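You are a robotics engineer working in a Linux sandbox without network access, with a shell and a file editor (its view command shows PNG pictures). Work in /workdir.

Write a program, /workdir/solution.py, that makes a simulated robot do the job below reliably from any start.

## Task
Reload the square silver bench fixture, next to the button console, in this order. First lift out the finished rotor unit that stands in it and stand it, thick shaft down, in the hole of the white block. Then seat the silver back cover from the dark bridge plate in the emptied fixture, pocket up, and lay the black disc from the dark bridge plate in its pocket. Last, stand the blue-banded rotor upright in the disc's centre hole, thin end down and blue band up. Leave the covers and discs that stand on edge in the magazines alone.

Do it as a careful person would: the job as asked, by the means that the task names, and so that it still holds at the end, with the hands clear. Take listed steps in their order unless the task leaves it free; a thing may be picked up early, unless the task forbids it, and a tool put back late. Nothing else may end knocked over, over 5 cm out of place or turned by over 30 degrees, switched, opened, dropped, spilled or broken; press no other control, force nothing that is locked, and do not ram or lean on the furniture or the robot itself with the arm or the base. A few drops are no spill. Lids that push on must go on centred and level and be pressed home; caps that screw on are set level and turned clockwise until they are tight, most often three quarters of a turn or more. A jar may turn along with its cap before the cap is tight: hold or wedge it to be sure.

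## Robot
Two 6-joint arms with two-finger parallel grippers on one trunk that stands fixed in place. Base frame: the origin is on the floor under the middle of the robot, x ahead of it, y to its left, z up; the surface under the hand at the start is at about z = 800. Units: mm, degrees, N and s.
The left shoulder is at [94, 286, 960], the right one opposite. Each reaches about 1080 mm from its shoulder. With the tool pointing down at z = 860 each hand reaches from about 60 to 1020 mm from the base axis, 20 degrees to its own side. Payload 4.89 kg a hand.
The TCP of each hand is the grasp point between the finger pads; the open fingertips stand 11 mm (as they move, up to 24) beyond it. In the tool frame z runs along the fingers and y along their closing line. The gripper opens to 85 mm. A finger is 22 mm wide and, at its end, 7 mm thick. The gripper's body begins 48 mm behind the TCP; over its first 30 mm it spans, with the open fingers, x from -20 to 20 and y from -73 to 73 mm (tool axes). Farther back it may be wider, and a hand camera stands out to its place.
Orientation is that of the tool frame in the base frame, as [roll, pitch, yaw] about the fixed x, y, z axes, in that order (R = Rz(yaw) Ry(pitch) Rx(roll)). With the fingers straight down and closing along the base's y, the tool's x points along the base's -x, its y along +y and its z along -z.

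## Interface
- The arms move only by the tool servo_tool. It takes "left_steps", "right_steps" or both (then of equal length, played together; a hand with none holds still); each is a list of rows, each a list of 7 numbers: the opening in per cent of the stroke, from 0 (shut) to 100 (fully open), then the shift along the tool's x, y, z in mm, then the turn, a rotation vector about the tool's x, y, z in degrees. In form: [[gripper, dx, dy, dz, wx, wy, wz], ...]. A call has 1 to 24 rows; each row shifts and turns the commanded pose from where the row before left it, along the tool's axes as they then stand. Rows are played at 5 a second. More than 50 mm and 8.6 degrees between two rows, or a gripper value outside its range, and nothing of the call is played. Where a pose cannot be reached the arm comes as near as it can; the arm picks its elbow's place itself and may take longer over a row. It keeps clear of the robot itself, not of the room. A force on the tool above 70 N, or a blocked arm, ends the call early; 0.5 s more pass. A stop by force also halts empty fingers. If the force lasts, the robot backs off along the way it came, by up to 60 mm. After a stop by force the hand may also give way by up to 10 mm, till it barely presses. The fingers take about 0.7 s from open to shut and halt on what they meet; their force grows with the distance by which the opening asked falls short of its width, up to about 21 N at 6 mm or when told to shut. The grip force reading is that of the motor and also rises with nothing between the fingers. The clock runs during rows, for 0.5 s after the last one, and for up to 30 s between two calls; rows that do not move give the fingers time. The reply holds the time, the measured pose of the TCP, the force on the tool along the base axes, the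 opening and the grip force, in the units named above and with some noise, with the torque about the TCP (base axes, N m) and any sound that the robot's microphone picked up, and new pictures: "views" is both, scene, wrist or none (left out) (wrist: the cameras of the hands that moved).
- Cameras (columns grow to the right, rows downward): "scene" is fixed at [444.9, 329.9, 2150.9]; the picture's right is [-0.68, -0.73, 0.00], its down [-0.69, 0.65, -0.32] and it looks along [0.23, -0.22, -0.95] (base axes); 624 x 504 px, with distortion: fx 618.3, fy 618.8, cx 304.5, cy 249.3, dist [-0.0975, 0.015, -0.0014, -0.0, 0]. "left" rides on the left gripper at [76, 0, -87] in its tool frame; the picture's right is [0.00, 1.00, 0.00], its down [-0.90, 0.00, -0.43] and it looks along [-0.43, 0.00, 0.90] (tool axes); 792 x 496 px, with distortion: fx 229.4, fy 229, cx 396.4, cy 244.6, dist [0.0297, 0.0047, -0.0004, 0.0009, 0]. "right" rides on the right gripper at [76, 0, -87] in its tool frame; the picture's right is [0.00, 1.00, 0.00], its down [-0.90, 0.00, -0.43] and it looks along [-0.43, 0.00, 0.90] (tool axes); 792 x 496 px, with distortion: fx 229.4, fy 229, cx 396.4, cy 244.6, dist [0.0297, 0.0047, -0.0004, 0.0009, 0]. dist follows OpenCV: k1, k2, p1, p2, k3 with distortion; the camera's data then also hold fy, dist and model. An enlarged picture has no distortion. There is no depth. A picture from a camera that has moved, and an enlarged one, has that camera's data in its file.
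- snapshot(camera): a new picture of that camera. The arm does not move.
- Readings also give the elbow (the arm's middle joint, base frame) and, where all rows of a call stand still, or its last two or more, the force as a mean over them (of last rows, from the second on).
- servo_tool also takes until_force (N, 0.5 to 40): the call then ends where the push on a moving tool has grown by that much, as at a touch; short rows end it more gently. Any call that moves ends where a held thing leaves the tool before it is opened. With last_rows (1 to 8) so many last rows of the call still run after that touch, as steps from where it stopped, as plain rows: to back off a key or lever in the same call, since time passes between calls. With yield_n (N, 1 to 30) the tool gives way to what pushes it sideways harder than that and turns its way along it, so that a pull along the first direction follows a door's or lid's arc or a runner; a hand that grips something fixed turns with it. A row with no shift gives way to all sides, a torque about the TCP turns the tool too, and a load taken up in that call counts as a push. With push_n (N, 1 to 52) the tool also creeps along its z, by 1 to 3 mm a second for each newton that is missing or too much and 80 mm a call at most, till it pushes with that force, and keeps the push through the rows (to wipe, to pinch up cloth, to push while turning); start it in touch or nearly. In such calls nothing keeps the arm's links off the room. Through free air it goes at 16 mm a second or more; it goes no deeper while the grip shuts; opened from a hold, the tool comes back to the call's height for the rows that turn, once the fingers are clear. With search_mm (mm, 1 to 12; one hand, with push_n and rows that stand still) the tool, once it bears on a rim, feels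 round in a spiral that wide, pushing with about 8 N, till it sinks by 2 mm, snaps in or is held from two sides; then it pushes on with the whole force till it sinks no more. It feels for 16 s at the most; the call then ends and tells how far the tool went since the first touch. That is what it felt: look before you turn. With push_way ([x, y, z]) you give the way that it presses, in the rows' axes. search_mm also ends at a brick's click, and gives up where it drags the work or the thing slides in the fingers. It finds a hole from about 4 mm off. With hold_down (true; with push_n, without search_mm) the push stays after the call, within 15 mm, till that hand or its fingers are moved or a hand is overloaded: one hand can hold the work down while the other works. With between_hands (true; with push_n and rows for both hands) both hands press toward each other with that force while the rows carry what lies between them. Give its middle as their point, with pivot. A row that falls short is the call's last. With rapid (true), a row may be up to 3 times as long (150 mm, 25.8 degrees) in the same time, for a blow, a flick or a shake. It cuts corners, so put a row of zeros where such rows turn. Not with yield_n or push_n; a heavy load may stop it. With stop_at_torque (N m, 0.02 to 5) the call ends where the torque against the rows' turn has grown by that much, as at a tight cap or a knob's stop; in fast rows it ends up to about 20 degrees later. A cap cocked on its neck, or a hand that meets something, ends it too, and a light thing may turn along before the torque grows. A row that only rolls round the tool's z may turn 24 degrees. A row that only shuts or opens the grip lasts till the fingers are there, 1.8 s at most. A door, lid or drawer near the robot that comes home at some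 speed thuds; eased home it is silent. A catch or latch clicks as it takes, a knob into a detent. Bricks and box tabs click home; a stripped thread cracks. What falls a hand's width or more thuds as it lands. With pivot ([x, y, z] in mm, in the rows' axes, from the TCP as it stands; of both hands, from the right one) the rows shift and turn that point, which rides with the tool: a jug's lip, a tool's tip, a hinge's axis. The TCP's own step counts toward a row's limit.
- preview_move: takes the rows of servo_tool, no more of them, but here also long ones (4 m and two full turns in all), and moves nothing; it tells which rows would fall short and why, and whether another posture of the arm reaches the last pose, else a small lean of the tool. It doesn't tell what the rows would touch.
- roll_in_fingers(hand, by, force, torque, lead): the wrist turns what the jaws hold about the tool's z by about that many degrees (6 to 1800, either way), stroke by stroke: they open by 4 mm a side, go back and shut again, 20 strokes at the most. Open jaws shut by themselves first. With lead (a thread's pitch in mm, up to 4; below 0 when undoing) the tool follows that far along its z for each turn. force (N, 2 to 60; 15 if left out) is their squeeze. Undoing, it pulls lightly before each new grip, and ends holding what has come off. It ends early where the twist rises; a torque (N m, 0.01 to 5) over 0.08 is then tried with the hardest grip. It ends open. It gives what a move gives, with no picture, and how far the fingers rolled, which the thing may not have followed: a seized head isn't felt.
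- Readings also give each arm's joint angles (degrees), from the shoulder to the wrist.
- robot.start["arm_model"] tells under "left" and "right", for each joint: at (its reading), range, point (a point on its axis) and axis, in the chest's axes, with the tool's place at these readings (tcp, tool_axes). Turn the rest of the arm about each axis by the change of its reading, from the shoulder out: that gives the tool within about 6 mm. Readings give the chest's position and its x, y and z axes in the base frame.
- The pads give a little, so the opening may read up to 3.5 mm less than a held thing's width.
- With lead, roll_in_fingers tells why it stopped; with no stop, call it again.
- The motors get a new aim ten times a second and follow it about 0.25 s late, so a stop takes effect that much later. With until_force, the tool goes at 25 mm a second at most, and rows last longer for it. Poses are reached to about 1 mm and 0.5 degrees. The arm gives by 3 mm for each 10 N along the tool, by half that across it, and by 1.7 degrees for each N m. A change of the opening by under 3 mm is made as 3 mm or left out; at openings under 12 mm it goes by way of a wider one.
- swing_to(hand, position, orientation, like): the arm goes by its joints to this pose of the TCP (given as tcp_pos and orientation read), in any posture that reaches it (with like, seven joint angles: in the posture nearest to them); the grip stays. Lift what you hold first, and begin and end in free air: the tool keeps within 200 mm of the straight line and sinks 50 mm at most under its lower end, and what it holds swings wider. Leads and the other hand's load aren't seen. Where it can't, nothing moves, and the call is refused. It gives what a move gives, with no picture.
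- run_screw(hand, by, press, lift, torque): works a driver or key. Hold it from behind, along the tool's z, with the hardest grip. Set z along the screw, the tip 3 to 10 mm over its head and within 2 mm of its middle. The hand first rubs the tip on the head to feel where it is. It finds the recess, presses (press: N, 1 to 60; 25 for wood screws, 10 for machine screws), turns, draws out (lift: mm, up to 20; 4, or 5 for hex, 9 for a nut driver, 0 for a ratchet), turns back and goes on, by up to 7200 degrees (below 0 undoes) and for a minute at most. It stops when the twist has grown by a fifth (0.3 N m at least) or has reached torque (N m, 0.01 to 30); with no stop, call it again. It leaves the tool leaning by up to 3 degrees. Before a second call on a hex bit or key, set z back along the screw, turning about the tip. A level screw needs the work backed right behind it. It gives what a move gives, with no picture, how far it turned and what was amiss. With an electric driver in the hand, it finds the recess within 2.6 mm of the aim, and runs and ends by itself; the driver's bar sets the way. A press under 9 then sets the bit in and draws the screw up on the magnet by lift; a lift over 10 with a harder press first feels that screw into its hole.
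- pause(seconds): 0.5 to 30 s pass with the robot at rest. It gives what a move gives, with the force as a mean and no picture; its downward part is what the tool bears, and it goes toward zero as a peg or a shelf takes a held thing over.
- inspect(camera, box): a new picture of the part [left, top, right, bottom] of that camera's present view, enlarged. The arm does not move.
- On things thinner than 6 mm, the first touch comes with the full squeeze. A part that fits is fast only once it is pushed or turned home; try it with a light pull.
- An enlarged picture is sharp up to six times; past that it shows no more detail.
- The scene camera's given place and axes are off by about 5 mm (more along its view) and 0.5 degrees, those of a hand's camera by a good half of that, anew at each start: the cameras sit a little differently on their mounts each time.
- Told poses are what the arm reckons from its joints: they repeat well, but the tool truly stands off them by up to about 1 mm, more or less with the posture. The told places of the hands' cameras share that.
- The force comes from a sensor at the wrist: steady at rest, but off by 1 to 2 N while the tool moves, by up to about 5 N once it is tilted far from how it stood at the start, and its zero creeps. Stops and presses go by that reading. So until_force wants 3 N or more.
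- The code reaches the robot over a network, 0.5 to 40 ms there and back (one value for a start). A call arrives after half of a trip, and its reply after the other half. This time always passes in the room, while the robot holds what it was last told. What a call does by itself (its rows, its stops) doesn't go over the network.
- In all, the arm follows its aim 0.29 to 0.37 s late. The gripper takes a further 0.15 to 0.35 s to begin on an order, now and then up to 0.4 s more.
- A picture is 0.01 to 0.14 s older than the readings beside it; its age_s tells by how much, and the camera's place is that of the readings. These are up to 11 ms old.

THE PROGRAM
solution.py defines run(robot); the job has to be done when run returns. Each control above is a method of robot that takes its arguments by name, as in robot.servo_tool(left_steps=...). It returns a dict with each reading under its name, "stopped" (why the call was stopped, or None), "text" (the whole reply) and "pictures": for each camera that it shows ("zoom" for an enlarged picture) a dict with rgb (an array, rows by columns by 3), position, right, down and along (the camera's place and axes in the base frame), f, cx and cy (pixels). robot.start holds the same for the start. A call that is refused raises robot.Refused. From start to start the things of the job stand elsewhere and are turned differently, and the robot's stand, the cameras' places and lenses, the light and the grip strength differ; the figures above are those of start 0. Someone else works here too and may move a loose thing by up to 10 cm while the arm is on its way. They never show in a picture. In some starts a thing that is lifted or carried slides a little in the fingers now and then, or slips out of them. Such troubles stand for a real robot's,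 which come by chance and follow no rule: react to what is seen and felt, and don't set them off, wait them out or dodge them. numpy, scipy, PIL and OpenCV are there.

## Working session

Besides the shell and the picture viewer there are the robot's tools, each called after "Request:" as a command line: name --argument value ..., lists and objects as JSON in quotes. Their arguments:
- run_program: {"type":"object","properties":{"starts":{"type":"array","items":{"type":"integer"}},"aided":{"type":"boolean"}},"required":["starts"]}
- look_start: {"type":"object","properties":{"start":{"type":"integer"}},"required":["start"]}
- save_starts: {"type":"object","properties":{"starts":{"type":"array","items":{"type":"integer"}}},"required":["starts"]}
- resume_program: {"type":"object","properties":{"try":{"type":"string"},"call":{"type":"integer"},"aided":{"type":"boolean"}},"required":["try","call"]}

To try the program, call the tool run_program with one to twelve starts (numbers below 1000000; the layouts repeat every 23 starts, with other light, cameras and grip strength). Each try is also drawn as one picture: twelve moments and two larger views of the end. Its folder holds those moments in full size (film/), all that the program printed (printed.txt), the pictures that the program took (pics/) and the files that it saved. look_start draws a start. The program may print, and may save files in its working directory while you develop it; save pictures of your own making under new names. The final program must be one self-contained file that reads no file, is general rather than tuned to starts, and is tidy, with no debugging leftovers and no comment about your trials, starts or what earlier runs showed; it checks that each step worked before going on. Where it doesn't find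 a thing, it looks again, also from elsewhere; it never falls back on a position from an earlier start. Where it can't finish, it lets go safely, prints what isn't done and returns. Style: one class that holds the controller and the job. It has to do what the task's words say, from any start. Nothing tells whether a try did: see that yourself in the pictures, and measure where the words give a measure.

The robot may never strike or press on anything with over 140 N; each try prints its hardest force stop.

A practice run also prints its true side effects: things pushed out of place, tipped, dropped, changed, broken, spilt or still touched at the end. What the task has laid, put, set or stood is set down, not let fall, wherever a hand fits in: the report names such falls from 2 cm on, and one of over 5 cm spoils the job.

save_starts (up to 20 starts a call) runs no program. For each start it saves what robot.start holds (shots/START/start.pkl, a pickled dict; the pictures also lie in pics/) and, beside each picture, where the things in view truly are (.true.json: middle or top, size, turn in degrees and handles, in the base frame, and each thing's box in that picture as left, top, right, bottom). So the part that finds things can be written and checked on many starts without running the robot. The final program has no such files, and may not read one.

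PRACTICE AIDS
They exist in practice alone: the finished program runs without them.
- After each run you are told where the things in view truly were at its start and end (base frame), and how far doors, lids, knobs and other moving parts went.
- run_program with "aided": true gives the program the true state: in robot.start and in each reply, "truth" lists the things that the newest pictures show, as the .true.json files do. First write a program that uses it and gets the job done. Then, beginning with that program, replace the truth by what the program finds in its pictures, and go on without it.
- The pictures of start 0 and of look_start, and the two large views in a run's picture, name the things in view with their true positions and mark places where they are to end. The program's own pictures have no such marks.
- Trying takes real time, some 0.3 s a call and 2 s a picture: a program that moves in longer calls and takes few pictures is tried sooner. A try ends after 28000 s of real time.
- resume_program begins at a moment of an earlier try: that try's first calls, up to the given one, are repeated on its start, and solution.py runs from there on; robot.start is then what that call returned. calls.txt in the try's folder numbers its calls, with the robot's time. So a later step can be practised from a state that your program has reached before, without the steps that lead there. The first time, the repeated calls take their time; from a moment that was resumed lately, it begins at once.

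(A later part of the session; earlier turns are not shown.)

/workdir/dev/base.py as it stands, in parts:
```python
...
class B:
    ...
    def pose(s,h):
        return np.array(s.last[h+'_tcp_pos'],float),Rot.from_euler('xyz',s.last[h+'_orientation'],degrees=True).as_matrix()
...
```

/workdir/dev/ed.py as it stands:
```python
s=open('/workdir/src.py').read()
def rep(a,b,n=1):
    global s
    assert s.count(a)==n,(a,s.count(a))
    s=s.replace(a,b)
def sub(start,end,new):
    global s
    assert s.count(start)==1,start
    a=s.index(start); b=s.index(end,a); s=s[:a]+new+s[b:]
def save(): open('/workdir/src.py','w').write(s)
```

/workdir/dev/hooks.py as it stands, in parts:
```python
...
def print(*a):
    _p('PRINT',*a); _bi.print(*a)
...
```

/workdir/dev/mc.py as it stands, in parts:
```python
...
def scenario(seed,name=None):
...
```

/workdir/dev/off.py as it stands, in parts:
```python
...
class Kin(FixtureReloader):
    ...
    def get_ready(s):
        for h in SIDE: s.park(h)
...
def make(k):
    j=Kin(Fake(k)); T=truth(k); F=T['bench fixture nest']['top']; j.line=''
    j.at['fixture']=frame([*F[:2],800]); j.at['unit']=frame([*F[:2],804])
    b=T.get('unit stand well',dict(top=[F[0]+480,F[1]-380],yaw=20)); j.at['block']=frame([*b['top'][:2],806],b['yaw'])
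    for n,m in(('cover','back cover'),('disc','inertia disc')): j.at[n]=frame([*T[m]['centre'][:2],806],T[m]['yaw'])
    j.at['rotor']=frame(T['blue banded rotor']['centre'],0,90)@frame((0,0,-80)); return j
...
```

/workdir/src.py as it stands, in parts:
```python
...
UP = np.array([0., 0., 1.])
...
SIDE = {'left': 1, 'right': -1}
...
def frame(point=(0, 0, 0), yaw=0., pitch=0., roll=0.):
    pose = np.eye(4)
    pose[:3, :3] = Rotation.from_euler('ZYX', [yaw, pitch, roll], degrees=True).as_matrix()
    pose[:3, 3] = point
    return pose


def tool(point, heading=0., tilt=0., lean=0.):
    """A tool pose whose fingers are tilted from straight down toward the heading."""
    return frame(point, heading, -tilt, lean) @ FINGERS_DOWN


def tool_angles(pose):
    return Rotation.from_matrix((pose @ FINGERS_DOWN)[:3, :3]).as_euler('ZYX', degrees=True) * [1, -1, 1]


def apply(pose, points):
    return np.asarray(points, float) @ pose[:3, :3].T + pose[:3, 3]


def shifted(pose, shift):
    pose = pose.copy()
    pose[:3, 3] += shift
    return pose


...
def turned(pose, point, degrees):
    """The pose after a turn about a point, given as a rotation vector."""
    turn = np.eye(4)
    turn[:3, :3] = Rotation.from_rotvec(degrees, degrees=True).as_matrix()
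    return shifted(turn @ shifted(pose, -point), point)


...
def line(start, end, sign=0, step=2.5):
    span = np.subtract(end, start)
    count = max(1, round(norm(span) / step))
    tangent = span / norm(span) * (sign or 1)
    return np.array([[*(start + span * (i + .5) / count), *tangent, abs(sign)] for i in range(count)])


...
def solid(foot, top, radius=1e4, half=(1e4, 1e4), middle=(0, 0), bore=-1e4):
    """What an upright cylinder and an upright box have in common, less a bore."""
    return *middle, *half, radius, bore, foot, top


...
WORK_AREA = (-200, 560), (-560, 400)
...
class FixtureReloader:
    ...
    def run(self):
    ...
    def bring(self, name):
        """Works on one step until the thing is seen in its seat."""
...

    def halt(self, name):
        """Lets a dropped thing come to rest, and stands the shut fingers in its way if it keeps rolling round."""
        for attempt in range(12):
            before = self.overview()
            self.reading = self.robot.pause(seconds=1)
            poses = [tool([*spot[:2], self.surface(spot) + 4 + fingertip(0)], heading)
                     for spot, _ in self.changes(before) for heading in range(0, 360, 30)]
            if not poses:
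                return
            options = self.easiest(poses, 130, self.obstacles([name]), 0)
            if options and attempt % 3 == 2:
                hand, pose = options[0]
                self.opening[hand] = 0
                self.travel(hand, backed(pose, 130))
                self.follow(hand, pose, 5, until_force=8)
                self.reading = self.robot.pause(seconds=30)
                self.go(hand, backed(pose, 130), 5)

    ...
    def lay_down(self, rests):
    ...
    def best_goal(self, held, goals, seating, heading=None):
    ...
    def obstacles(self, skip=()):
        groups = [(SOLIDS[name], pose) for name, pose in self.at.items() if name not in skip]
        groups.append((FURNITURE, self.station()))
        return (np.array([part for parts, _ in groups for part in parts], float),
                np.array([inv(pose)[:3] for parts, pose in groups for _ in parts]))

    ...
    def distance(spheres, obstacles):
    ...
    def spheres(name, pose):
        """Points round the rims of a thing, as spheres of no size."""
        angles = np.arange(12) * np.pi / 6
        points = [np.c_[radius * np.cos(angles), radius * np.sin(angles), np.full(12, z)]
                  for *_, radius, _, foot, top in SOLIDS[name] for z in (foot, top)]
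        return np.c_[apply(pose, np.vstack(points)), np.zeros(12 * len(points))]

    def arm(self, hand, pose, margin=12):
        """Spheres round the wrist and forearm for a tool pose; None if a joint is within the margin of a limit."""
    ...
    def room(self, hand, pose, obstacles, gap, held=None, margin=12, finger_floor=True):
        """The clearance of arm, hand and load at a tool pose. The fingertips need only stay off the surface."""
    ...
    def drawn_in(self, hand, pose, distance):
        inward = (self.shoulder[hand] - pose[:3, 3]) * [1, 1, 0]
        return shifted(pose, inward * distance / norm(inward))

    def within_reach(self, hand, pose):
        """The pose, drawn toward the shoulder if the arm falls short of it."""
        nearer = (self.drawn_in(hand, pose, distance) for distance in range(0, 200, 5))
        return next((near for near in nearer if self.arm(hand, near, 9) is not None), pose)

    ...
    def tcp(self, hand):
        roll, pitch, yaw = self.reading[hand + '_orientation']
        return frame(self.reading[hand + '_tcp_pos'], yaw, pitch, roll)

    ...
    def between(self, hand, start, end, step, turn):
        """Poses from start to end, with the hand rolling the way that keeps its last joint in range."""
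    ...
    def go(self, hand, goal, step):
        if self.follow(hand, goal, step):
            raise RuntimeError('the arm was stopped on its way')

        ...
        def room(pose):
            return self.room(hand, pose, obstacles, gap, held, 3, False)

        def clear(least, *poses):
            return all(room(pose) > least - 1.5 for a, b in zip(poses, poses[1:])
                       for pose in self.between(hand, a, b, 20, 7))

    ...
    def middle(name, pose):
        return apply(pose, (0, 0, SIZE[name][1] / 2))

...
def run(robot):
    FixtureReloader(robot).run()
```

View /workdir/pics/m.png

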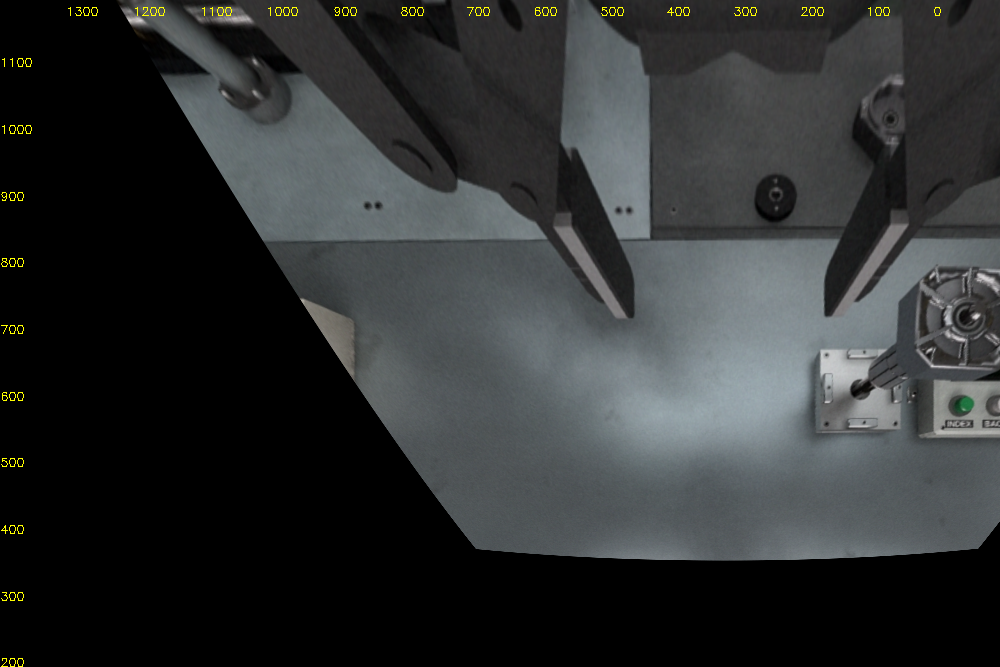

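```bash
cd /workdir/dev && python3 - <<'E'
import ed
ed.rep("""# The station in the fixture's frame: console, stop button, rack and tray, and the indexing machine.
""","""# The station in the fixture's frame: console, stop button, rack and tray, the indexing machine, and the carton.
""")
ed.rep("""             solid(0, 500, half=(320, 300), middle=(640, 720))]
""","""             solid(0, 500, half=(320, 300), middle=(640, 720)), solid(0, 200, half=(200, 150), middle=(0, 900))]
""")
ed.rep("""WORK_AREA = (-200, 560), (-560, 400)
""","""WORK_AREA = (-200, 560), (-560, 400)
ROLLING_AREA = (-200, 560), (-560, 720)
""")
ed.rep("""        (x0, x1), (y0, y1) = WORK_AREA

        def areas(columns, rows):
            half =""","""        def areas(area, columns, rows):
            (x0, x1), (y0, y1) = area
            half =""")
ed.rep("areas(columns, columns))","areas(WORK_AREA, columns, columns))")
ed.rep("sorted(areas(3, 4), key","sorted(areas(ROLLING_AREA, 3, 5), key")
ed.rep("(np.clip(x, *WORK_AREA[0]) == x) & (np.clip(y, *WORK_AREA[1]) == y)","(np.clip(x, *ROLLING_AREA[0]) == x) & (np.clip(y, *ROLLING_AREA[1]) == y)")
ed.rep("self.go(hand, pose, 30 if held else 45)","self.go(hand, pose, 20 if held else 45)")
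ed.save()
E
cd /workdir && awk 'length>120' src.py; sed -n 1,200p dev/mc.py | head -60; sed -n 1,80p dev/off.py
```

```text
from off import *
import src, collections, os
def scenario(seed,name=None):
    r=np.random.default_rng(seed); k=int(r.integers(23)); j=make(k)
    name=name or list(STEPS)[r.integers(4)]
    for h in SIDE: j.park(h)
    start=j.middle(name,j.at[name]); 
    for o in STEPS:
        if o==name: break
        j.at[o]=j.seat(o)
    end=j.seat(name)[:3,3]; mode=r.random()
    while True:
        p=start+(end-start)*r.random()+r.normal(0,60,3)
        if mode<.3 and name in SHAFTS: p=j.at['block'][:3,3]+r.normal(0,90,3)
        if mode>.8: p=j.at['fixture'][:3,3]+r.normal(0,90,3)
        if not -100<p[0]-j.at['fixture'][0,3]<520 or not -490<p[1]-j.at['fixture'][1,3]<290: continue
        tilt,h=LYING.get(name,(0,SIZE[name][1]/2))
        if os.environ.get('INV'): tilt,h=168,79
        pose=frame((p[0],p[1],j.surface(p)+h),r.uniform(0,360),tilt)@frame((0,0,-SIZE[name][1]/2))
        ax=apply(pose,[(0,0,z) for z in np.linspace(0,SIZE[name][1],17)])
        d=min(j.distance(j.spheres(name,pose),j.obstacles([name])),j.distance(np.c_[ax,np.full(17,5)],j.obstacles([name])))
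        if d>0 and (d<25 or .3<mode<.8 or name not in SHAFTS and mode<.3): break
    j.at[name]=pose; return j,k,name,d
if __name__=='__main__':
    C=collections.Counter()
    for seed in range(int(sys.argv[1]),int(sys.argv[2])):
        j,k,name,d=scenario(seed,*sys.argv[3:]); msgs=[]; src.print=lambda *a: msgs.append(a[0]); t=time.time()
        pf=j.drag
        def push(n): j.line+=' | DRAG'; j.width=0; pf(n)
        j.drag=push; j.review=lambda n:None
        rel=j.middle(name,j.at[name])-j.at['fixture'][:3,3]; az=direction(j.at[name][:,2]); ok=True
        try: j.bring(name); j.park('left'); j.park('right')
        except (LookupError,AssertionError,RuntimeError) as e: ok=False; msgs.append(repr(e))
        C[name,ok,'DRAG' in j.line]+=1
        if not ok or msgs or j.line.count('|')>int(__import__('os').environ.get('N',3)) or time.time()-t>20: print(seed,k,name,ok,'F',j.at['fixture'][:2,3],'rel',rel[:2].round(),'az %.0f d %.0f'%(az,d),j.line[:150],collections.Counter(msgs).most_common(2),'%.0fs'%(time.time()-t),flush=True)
    print(sorted(C.items()))
import sys,pickle,time; sys.path[:0]=['/workdir','/workdir/dev']
from src import *
import json
np.set_printoptions(precision=1,suppress=True,linewidth=170)
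def truth(s):
    T={}
    for c in ['scene','left','right']:
        for t in json.load(open(f'/workdir/shots/{s%23}/pics/000_{c}.true.json'))['things']: T[t['name']]=t
    return T
import os
NOISE=os.environ.get('NOISE'); RNG=np.random.default_rng(1)
class Fake:
    class Refused(Exception): pass
    def __init__(s,k): s.start=pickle.load(open(f'/workdir/shots/{k}/start.pkl','rb'))
class Kin(FixtureReloader):
    verbose=True; picks=0
    def servo(s,hand,rows,**o):
        T=s.tcp(hand)
        for r in rows:
            assert norm(r[1:4])<=50 and norm(r[4:])<=8.6
            M=np.eye(4); M[:3,3]=r[1:4]; M[:3,:3]=Rotation.from_rotvec(r[4:],degrees=True).as_matrix(); T=T@M
            assert s.arm(hand,T,1) is not None,('reach',T[:3,3],tool_angles(T))
            if o and s.held and (T@s.held[2])[2,3]<s.floor(T@s.held[2]): stop=True; break
        else: stop=False
        if NOISE: T=T@frame(RNG.normal(0,.3,3),*RNG.normal(0,.6 if stop else .15,3))
        s.reading=dict(s.reading); s.reading[hand+'_tcp_pos']=T[:3,3]; s.reading[hand+'_orientation']=Rotation.from_matrix(T[:3,:3]).as_euler('xyz',degrees=True)
        s.reading[hand+'_finger_gap']=rows[0][0]*.85 or s.width; return stop
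    def floor(s,T):
        n=s.held[1]
        if norm(T[:2,3]-s.seat(n)[:2,3])<10: return s.seat(n)[2,3]+(8 if n=='disc' else 0)
        return T[2,3]+(800-s.spheres(n,T)[:,2].min())
    def look(s,hand,name,exact=False):
        if NOISE and name in s.at and name!='fixture' and not s.in_base(name): s.at[name]=shifted(turned(s.at[name],s.middle(name,s.at[name]),RNG.normal(0,.4)*UP),RNG.normal(0,.4,3)*[1,1,0])
        return True
    def check_hold(s): 
        h=s.aligned(s.held[1],s.held[2])
        if NOISE and s.tcp(s.held[0])[2,3]>870 and RNG.random()<.1: h=shifted(turned(h,np.zeros(3),[0,RNG.normal(0,3),0]),RNG.normal(0,2,3)*[1,0,1])
        s.held=s.held[0],s.held[1],h; return True
    def sightings(s,name):
        for h in SIDE: s.park(h)
        yield 'scene'
    def get_ready(s):
        for h in SIDE: s.park(h)
    def pick(s,name,hand,grip):
        s.width=STEPS[name]['width']; s.line+=' | %s %s %d,%d,%d'%(name,hand[0],*tool_angles(s.at[name]@grip).round()); return super().pick(name,hand,grip)
    def stand_up(s,hand,grip):
        s.width=79; s.line+=' | REAR %s %d,%d,%d'%(hand[0],*tool_angles(s.at['unit']@grip).round()); super().stand_up(hand,grip)
    def release(s):
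        s.line+=' > %d,%d'%(*tool_angles(s.tcp(s.held[0])).round()[:2],); n=s.held[1]; super().release()
        if s.in_base(n): s.at[n][2,3]=s.seat(n)[2,3]
        elif n=='unit' and slant(s.at[n])>45: s.at[n][2,3]=809
def make(k):
    j=Kin(Fake(k)); T=truth(k); F=T['bench fixture nest']['top']; j.line=''
    j.at['fixture']=frame([*F[:2],800]); j.at['unit']=frame([*F[:2],804])
    b=T.get('unit stand well',dict(top=[F[0]+480,F[1]-380],yaw=20)); j.at['block']=frame([*b['top'][:2],806],b['yaw'])
    for n,m in(('cover','back cover'),('disc','inertia disc')): j.at[n]=frame([*T[m]['centre'][:2],806],T[m]['yaw'])
    j.at['rotor']=frame(T['blue banded rotor']['centre'],0,90)@frame((0,0,-80)); return j
if __name__=='__main__':
    import src
    for k in map(int,sys.argv[1:]):
        j=make(k); t=time.time(); src.print=lambda *a: None if a[0].startswith('Done') else print('   ',*a); j.run(); print(k,j.line,'%.0fs'%(time.time()-t))
```

```bash
cd /workdir/dev && python3 - <<'E'
s=open('off.py').read()
if 'def halt' not in s: s=s.replace("    def get_ready(s):","    def halt(s,n): pass\n    def get_ready(s):"); open('off.py','w').write(s)
s=open('mc.py').read()
if 'FAR' not in s: s=s.replace("        if not -100<p[0]","        if os.environ.get('FAR'): p=j.at['fixture'][:3,3]+[r.uniform(-150,300),r.uniform(300,680),0]\n        elif not -100<p[0]"); open('mc.py','w').write(s)
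E
nproc; export OMP_NUM_THREADS=1 NOISE=1; (FAR=1 timeout 500 python3 mc.py 0 25 rotor > /tmp/a.txt 2>&1 &  FAR=1 timeout 500 python3 mc.py 25 45 unit > /tmp/b.txt 2>&1 & timeout 500 python3 off.py $(seq 0 22) > /tmp/c.txt 2>&1; wait); cut -c1-230 /tmp/a.txt /tmp/b.txt; grep -v "^[0-9]" /tmp/c.txt; wc -l /tmp/c.txt
```

```text
2
0 19 rotor True F [550. 125.] rel [219. 673.] az -56 d 5  | rotor l -51,-24,13 | rotor l -51,-24,13 > -60,61 [('rotor: there is no clear way; trying again', 1)] 1s
[(('rotor', True, False), 24), (('rotor', True, True), 1)]
25 11 unit False F [600. 125.] rel [259. 351.] az 76 d 6  | unit l -106,-3,12 [('unit: there is no clear way; trying again', 20), ("LookupError('the unit would not go in')", 1)] 119s
36 8 unit False F [550. 125.] rel [ 91. 633.] az 89 d 34  | unit l 88,3,0 [('unit: there is no clear way; trying again', 20), ("LookupError('the unit would not go in')", 1)] 115s
37 3 unit False F [550. 125.] rel [291. 324.] az 66 d 18  | unit l 66,3,0 [('unit: there is no clear way; trying again', 20), ("LookupError('the unit would not go in')", 1)] 73s
38 5 unit True F [650. 225.] rel [294. 368.] az 122 d 14  | unit l -62,-4,23 | unit l -61,-4,23 > 75,-80 | unit r 100,65,0 > 26,65 [('unit: there is no clear way; trying again', 1)] 22s
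[(('unit', False, False), 3), (('unit', True, False), 17)]
23 /tmp/c.txt
```

```bash
cd /workdir/dev && cat > t39.py <<'E'
from mc import *
os.environ['FAR']='1'
for seed in (25,36,37):
    j,k,name,d=scenario(seed,'unit'); j.review=lambda n:None
    tr=j.travel
    def travel(hand,goal):
        try: tr(hand,goal)
        except RuntimeError:
            ob=j.obstacles(); st=j.tcp(hand)
            print(seed,hand,'start',st[:3,3],tool_angles(st),'room %.0f'%j.room(hand,st,ob,39,j.held,3,False),'goal',goal[:3,3],tool_angles(goal),'room %.0f'%j.room(hand,goal,ob,39,j.held,3,False))
            for rise in (0,80,170,230):
              for inward in (0,120,240):
                h=max(st[2,3],goal[2,3])+rise
                a,b=(j.within_reach(hand,shifted(p,(h-p[2,3])*UP)) for p in (st,goal))
                w=[st,a,j.drawn_in(hand,a,inward),j.drawn_in(hand,b,inward),b,goal]
                print('  ',rise,inward,[round(min(j.room(hand,p,ob,39,j.held,3,False) for p in j.between(hand,x,y,20,7))) for x,y in zip(w,w[1:])])
            raise LookupError
    j.travel=travel
    try: j.bring(name)
    except LookupError: pass
E
OMP_NUM_THREADS=1 python3 t39.py
```

```text
25 left start [862.3 493.8 866.7] [-105.9   -3.2   11.7] room 8 goal [761.1 309.3 969.8] [ 75. -80.  -0.] room 45
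   0 0 [8, 8, -1000, 45, 45]
   0 120 [8, 18, 17, 45, 45]
   0 240 [8, 19, 69, 45, 45]
   80 0 [8, 8, -1000, 45, 45]
   80 120 [8, 18, 17, 45, 45]
   80 240 [8, 19, 103, 45, 45]
   170 0 [8, 8, -1000, 45, 45]
   170 120 [8, 18, -1000, 45, 45]
   170 240 [8, 19, 103, 45, 45]
   230 0 [8, 8, -1000, 55, 45]
   230 120 [8, 18, -1000, 55, 45]
   230 240 [8, 19, 119, 55, 45]
36 left start [641.4 775.7 875.3] [88.6  3.  -0. ] room 28 goal [710.  296.1 970.6] [90. 80.  0.] room 70
   0 0 [37, 37, -1000, 70, 70]
   0 120 [37, 47, -1000, 63, 70]
   0 240 [37, 46, -1000, 60, 70]
   80 0 [37, 38, -1000, 150, 70]
   80 120 [37, 48, -1000, 140, 70]
   80 240 [37, 47, -1000, 138, 70]
   170 0 [37, 105, -1000, 194, 70]
   170 120 [37, 109, -1000, 190, 70]
   170 240 [37, 109, -1000, 190, 70]
   230 0 [37, 156, -1000, 194, 70]
   230 120 [37, 165, -1000, 190, 70]
   230 240 [37, 165, -1000, 190, 70]
37 left start [848.6 466.  871.3] [66.1  3.   0. ] room 18 goal [710.  296.1 970.6] [90. 80. -0.] room 70
   0 0 [18, 18, -1000, 70, 70]
   0 120 [18, 23, -1000, 62, 70]
   0 240 [18, 23, -1000, 60, 70]
   80 0 [18, 18, -1000, 150, 70]
   80 120 [18, 23, -1000, 139, 70]
   80 240 [18, 23, -1000, 138, 70]
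   170 0 [18, 18, -1000, 194, 70]
   170 120 [18, 23, -1000, 190, 70]
   170 240 [18, 23, -1000, 190, 70]
   230 0 [19, 23, -1000, 194, 70]
   230 120 [19, 27, -1000, 190, 70]
   230 240 [19, 27, -1000, 190, 70]
```

```bash
cd /workdir/dev && python3 - <<'E'
import ed
ed.sub("            for rise, inward in itertools.product((0, 25, 50","\n        wanted = 28",'''            for inward, rise in itertools.product((0, 120, 240), (0, 25, 50, 80, 120, 170, 230)):
                height = max(start[2, 3], goal[2, 3]) + rise
                a, d = (self.within_reach(hand, shifted(pose, (height - pose[2, 3]) * UP)) for pose in (start, goal))
                b, c = (self.drawn_in(hand, pose, inward) for pose in (a, d))
                if (clear(min(at_start, 10), start, a) and clear(min(room(a), wanted), a, b)
                        and clear(min(at_goal, 10), d, goal) and clear(min(room(d), wanted), c, d)):
                    turning_last, turning_first = shifted(b, (c - b)[:3, 3]), shifted(c, (b - c)[:3, 3])
                    for over in ([b, c], [b, turning_last, c], [b, turning_first, c]):
                        if clear(wanted, *over):
                            yield [a, *over, d, goal]
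''')
ed.rep("""        for pose in way:
            if norm(pose - self.tcp(hand)) > 1 or pose is goal:
""","""        for before, pose in zip([start] + way, way):
            if not np.allclose(before, pose) or pose is goal:
""")
ed.save()
E
export OMP_NUM_THREADS=1 NOISE=1; (FAR=1 timeout 560 python3 mc.py 25 70 unit > /tmp/b.txt 2>&1 & (timeout 200 python3 off.py $(seq 0 22) > /tmp/c.txt 2>&1; timeout 360 python3 mc.py 1000 1080 > /tmp/a.txt 2>&1); wait); cut -c1-230 /tmp/a.txt /tmp/b.txt; grep -v "^[0-9]" /tmp/c.txt; wc -l /tmp/c.txt; awk 'length>120' ../src.py
```

```text
1032 9 rotor False F [600.  75.] rel [ 461. -303.] az -145 d 11  | DRAG | DRAG | DRAG | DRAG | DRAG | DRAG | DRAG | DRAG | DRAG | DRAG | DRAG | DRAG | DRAG | DRAG | DRAG | DRAG | DRAG | DRAG | DRAG | DRAG [('rotor: no hand can get
1058 22 unit False F [550. 225.] rel [ 426. -449.] az -80 d 14  | DRAG | DRAG | DRAG | DRAG | DRAG | DRAG | DRAG | DRAG | DRAG | DRAG | DRAG | DRAG | DRAG | DRAG | DRAG | DRAG | DRAG | DRAG | DRAG | DRAG [('unit: no hand can get a
[(('cover', True, False), 23), (('disc', True, False), 10), (('rotor', False, True), 1), (('rotor', True, False), 26), (('unit', False, True), 1), (('unit', True, False), 19)]
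36 8 unit False F [550. 125.] rel [ 91. 633.] az 89 d 34  | unit l 89,3,0 > 85,81 [('unit: there is no clear way; trying again', 19), ("LookupError('the unit would not go in')", 1)] 12s
37 3 unit False F [550. 125.] rel [291. 324.] az 66 d 18  | unit l 66,3,0 [('unit: there is no clear way; trying again', 20), ("LookupError('the unit would not go in')", 1)] 86s
[(('unit', False, False), 2), (('unit', True, False), 42), (('unit', True, True), 1)]
23 /tmp/c.txt
```

```bash
cd /workdir/dev && cat > t39.py <<'E'
from mc import *
os.environ['FAR']='1'
for seed in (36,37):
    j,k,name,d=scenario(seed,'unit'); j.review=lambda n:None
    tr=j.travel
    def travel(hand,goal):
        try: tr(hand,goal)
        except RuntimeError:
            ob=j.obstacles(); st=j.tcp(hand)
            print(seed,hand,bool(j.held),'start',st[:3,3],tool_angles(st),'room %.0f'%j.room(hand,st,ob,39,j.held,3,False),'goal',goal[:3,3],tool_angles(goal),'room %.0f'%j.room(hand,goal,ob,39,j.held,3,False))
            for rise in (80,):
              for inward in (0,120,240):
                h=max(st[2,3],goal[2,3])+rise
                a,d=(j.within_reach(hand,shifted(p,(h-p[2,3])*UP)) for p in (st,goal))
                b,c=j.drawn_in(hand,a,inward),j.drawn_in(hand,d,inward)
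                for m in (b,shifted(b,(c-b)[:3,3]),shifted(c,(b-c)[:3,3])):
                    w=[st,a,b,m,c,d,goal]
                    print('  ',rise,inward,[round(min(j.room(hand,p,ob,39,j.held,3,False) for p in j.between(hand,x,y,20,7))) for x,y in zip(w,w[1:])])
            for p in j.between(hand,st,goal,20,7):
                al=p[:3,2]; r=p[:3,3]-242*al-j.shoulder[hand]; sw=np.arctan2(r[1],r[0])+SIDE[hand]*np.arcsin(134/norm(r[:2])); ac=np.array([-np.sin(sw),np.cos(sw),0]); link=np.cross(al,ac); link/=norm(link)
                print(tool_angles(p).round(),'fold %.0f roll %.0f'%(np.degrees(np.arccos(SIDE[hand]*al@ac)),np.degrees(np.arccos(np.cross(link,al)@p[:3,1]))),j.arm(hand,p,3) is not None,end='; ')
            print()
            raise LookupError
    j.travel=travel
    try: j.bring(name)
    except LookupError: pass
E
OMP_NUM_THREADS=1 NOISE=1 python3 t39.py
```

```text
37 left True start [849.5 464.  871.5] [65.3  3.  -0.4] room 16 goal [710.  295.9 970.2] [90.  80.1  0. ] room 70
   80 0 [16, 16, 16, -1000, 150, 70]
   80 0 [16, 16, 31, -1000, 150, 70]
   80 0 [16, 16, -1000, -1000, 150, 70]
   80 120 [16, 25, 76, -1000, 139, 70]
   80 120 [16, 25, 90, -1000, 139, 70]
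   80 120 [16, 25, -1000, -1000, 139, 70]
   80 240 [16, 25, 192, -1000, 138, 70]
   80 240 [16, 25, 203, -1000, 138, 70]
   80 240 [16, 25, -1000, -1000, 138, 70]
[67.  9. -0.] fold 82 roll 57 True; [69. 16. -0.] fold 76 roll 62 True; [71. 22. -0.] fold 70 roll 66 True; [74. 29. -0.] fold 63 roll 70 True; [76. 35. -0.] fold 56 roll 75 True; [78. 42. -0.] fold 49 roll 80 True; [80. 48. -0.] fold 42 roll 87 True; [82. 54. -0.] fold 36 roll 94 False; [84. 61. -0.] fold 30 roll 104 False; [86. 67. -0.] fold 25 roll 117 False; [88. 74. -0.] fold 22 roll 134 True; [90. 80.  0.] fold 21 roll 153 True; 
```

```bash
cd /workdir/dev && python3 - <<'E'
import ed
ed.rep("camera_hits = 20 - margin < roll < 120 + margin and side","camera_hits = roll > 20 - margin and side")
ed.rep("""        if self.best_goal(self.held, rests, False):
            self.lay_down(rests)
        else:
            self.travel(hand, tool(""","""        try:
            self.lay_down(rests)
        except RuntimeError:
            if not self.held:
                raise
            self.travel(hand, tool(""")
ed.rep("in a pose of rest if the hold allows, else as it hangs.","in a pose of rest if the arm can, else as it hangs.")
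ed.save()
E
export OMP_NUM_THREADS=1 NOISE=1; (FAR=1 timeout 560 python3 mc.py 25 90 unit > /tmp/b.txt 2>&1 & (timeout 200 python3 off.py $(seq 0 22) > /tmp/c.txt 2>&1; timeout 400 python3 mc.py 1000 1100 > /tmp/a.txt 2>&1); wait); cut -c1-200 /tmp/a.txt /tmp/b.txt; grep -v "^[0-9]" /tmp/c.txt; wc -l /tmp/c.txt; awk 'length>120' ../src.py
```

```text
1032 9 rotor False F [600.  75.] rel [ 461. -303.] az -145 d 11  | DRAG | DRAG | DRAG | DRAG | DRAG | DRAG | DRAG | DRAG | DRAG | DRAG | DRAG | DRAG | DRAG | DRAG | DRAG | DRAG | DRAG | DRAG | DRAG | 
1058 22 unit False F [550. 225.] rel [ 426. -449.] az -80 d 14  | DRAG | DRAG | DRAG | DRAG | DRAG | DRAG | DRAG | DRAG | DRAG | DRAG | DRAG | DRAG | DRAG | DRAG | DRAG | DRAG | DRAG | DRAG | DRAG | D
[(('cover', True, False), 28), (('disc', True, False), 16), (('rotor', False, True), 1), (('rotor', True, False), 30), (('rotor', True, True), 1), (('unit', False, True), 1), (('unit', True, False), 2
[(('unit', True, False), 64), (('unit', True, True), 1)]
23 /tmp/c.txt
```

```bash
cd /workdir/dev && export OMP_NUM_THREADS=1 NOISE=1; (N=5 timeout 570 python3 mc.py 2000 2110 unit > /tmp/b.txt 2>&1 & (N=5 INV=1 timeout 250 python3 mc.py 3000 3025 unit > /tmp/c.txt 2>&1; N=5 timeout 320 python3 mc.py 4000 4120 rotor > /tmp/a.txt 2>&1); wait); cut -c1-130 /tmp/b.txt /tmp/c.txt /tmp/a.txt
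```

```text
2013 10 unit True F [550. 125.] rel [ 448. -456.] az -144 d 14  | DRAG | DRAG | DRAG | DRAG | DRAG | DRAG [('unit: no hand can get
2024 5 unit False F [650. 225.] rel [ 440. -377.] az 22 d 0  | DRAG [('unit: there is no clear way; trying again', 19), ('unit: no
2037 19 unit False F [550. 125.] rel [ 430. -278.] az -153 d 6  | DRAG | DRAG | DRAG | DRAG | DRAG | DRAG | DRAG | DRAG | DRAG | D
2042 16 unit False F [550. 125.] rel [ 479. -257.] az -136 d 11  | DRAG | DRAG | DRAG | DRAG | DRAG | DRAG | DRAG | DRAG | DRAG | 
3017 5 unit True F [650. 225.] rel [114.   7.] az -65 d 17  | unit r -75,-56,6 > 90,36 | unit l -90,-4,0 > 76,-80 | unit r 101,65,
4003 2 rotor False F [550. 175.] rel [ 508. -265.] az 81 d 15  | DRAG | DRAG | DRAG | DRAG | DRAG | DRAG | DRAG | DRAG | DRAG | DR
4036 22 rotor False F [550. 225.] rel [ 487. -426.] az -11 d 8  | DRAG | DRAG | DRAG | DRAG | DRAG | DRAG | DRAG | DRAG | DRAG | D
4041 8 rotor False F [550. 125.] rel [ 519. -455.] az -169 d 6  | DRAG | DRAG | DRAG | DRAG | DRAG | DRAG | DRAG | DRAG | DRAG | D
4091 16 rotor False F [550. 125.] rel [ 486. -298.] az 16 d 14  | DRAG | DRAG | DRAG | DRAG | DRAG | DRAG | DRAG | DRAG | DRAG | D
[(('rotor', False, True), 4), (('rotor', True, False), 106), (('rotor', True, True), 10)]
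```

```bash
cd /workdir/dev && cat > mc2.py <<'E'
from off import *
import src, collections
C=collections.Counter(); T0=time.time()
for seed in range(int(sys.argv[1]),int(sys.argv[2])):
    if time.time()-T0>520: break
    r=np.random.default_rng(seed); k=int(r.integers(23)); j=make(k); name=['block','rotor','cover','disc','block','rotor'][r.integers(6)]
    for _ in range(200):
        sh=r.uniform(50,100)*frame(yaw=r.uniform(0,360))[:3,0]; m=j.middle(name,j.at[name])
        pose=shifted(turned(j.at[name],m,r.uniform(-30,30)*UP),sh); rel=m+sh-j.at['fixture'][:3,3]
        sp=j.spheres(name,pose) if name!='block' else np.c_[apply(pose,[(x,y,z) for x in(-55,0,55) for y in(-55,0,55) for z in(5,20)]),np.zeros(18)]
        if 270<rel[0]<530 and -480<rel[1]<290 and j.distance(sp,j.obstacles([name]))>10: break
    j.at[name]=pose; msgs=[]; src.print=lambda *a: msgs.append(a[0]); j.review=lambda n:None
    pf=j.drag
    def push(n): j.line+=' | DRAG'; j.width=0; pf(n)
    j.drag=push
    try: j.run()
    except AssertionError as e: msgs.append(repr(e))
    ok=any(m.startswith('Done') for m in msgs); C[name,ok]+=1
    if not ok or len(msgs)>1 or 'DRAG' in j.line: print(seed,k,name,ok,'F',j.at['fixture'][:2,3],'rel',rel[:2].round(),collections.Counter(m[:70] for m in msgs).most_common(2),j.line.count('DRAG'),flush=True)
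print(sorted(C.items()))
E
export OMP_NUM_THREADS=1 NOISE=1; (python3 mc2.py 0 500 > /tmp/a.txt 2>&1 & python3 mc2.py 500 1000 > /tmp/b.txt 2>&1; wait); cut -c1-220 /tmp/a.txt /tmp/b.txt
```

```text
16 12 disc False F [600. 125.] rel [516. 270.] [('disc: no hand can get at it; trying again', 20), ('Not done (the disc would not go in): disc into cover, rotor into disc', 1)] 20
19 13 cover True F [550.  25.] rel [487.  39.] [('Done: the unit stands in the block; cover, disc and rotor are in the f', 1)] 1
31 12 rotor True F [600. 125.] rel [ 481. -174.] [('Done: the unit stands in the block; cover, disc and rotor are in the f', 1)] 1
116 5 rotor False F [650. 225.] rel [ 490. -220.] [('rotor: no hand can get at it; trying again', 20), ('Not done (the rotor would not go in): rotor into disc', 1)] 20
129 12 cover False F [600. 125.] rel [521. 125.] [('cover: no hand can get at it; trying again', 20), ('Not done (the cover would not go in): cover into fixture, disc into co', 1)] 20
[(('block', True), 41), (('cover', False), 1), (('cover', True), 18), (('disc', False), 1), (('disc', True), 23), (('rotor', False), 1), (('rotor', True), 46)]
526 12 cover True F [600. 125.] rel [514. 194.] [('cover: no hand can get at it; trying again', 1), ('Done: the unit stands in the block; cover, disc and rotor are in the f', 1)] 2
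543 18 cover True F [550. 125.] rel [527.  94.] [('Done: the unit stands in the block; cover, disc and rotor are in the f', 1)] 1
563 5 rotor True F [650. 225.] rel [ 452. -275.] [('Done: the unit stands in the block; cover, disc and rotor are in the f', 1)] 1
668 13 cover True F [550.  25.] rel [515.  22.] [('cover: no hand can get at it; trying again', 10), ('Done: the unit stands in the block; cover, disc and rotor are in the f', 1)] 10
671 6 cover False F [550.  25.] rel [489.  -6.] [('cover: no hand can get at it; trying again', 20), ('Not done (the cover would not go in): cover into fixture, disc into co', 1)] 20
[(('block', True), 67), (('cover', False), 1), (('cover', True), 22), (('disc', True), 29), (('rotor', True), 53)]
```

```bash
cd /workdir && cp src.py dev/src_v11.py && cp src.py solution.py && python3 -m py_compile solution.py && python3 -m pyflakes solution.py 2>&1 | head; grep -n "truth\|open(\|pickle" solution.py; md5sum solution.py
```

```text
python3.13: No module named pyflakes
c644916a395aa6cd54cd6657e09d3ddd  solution.py
```

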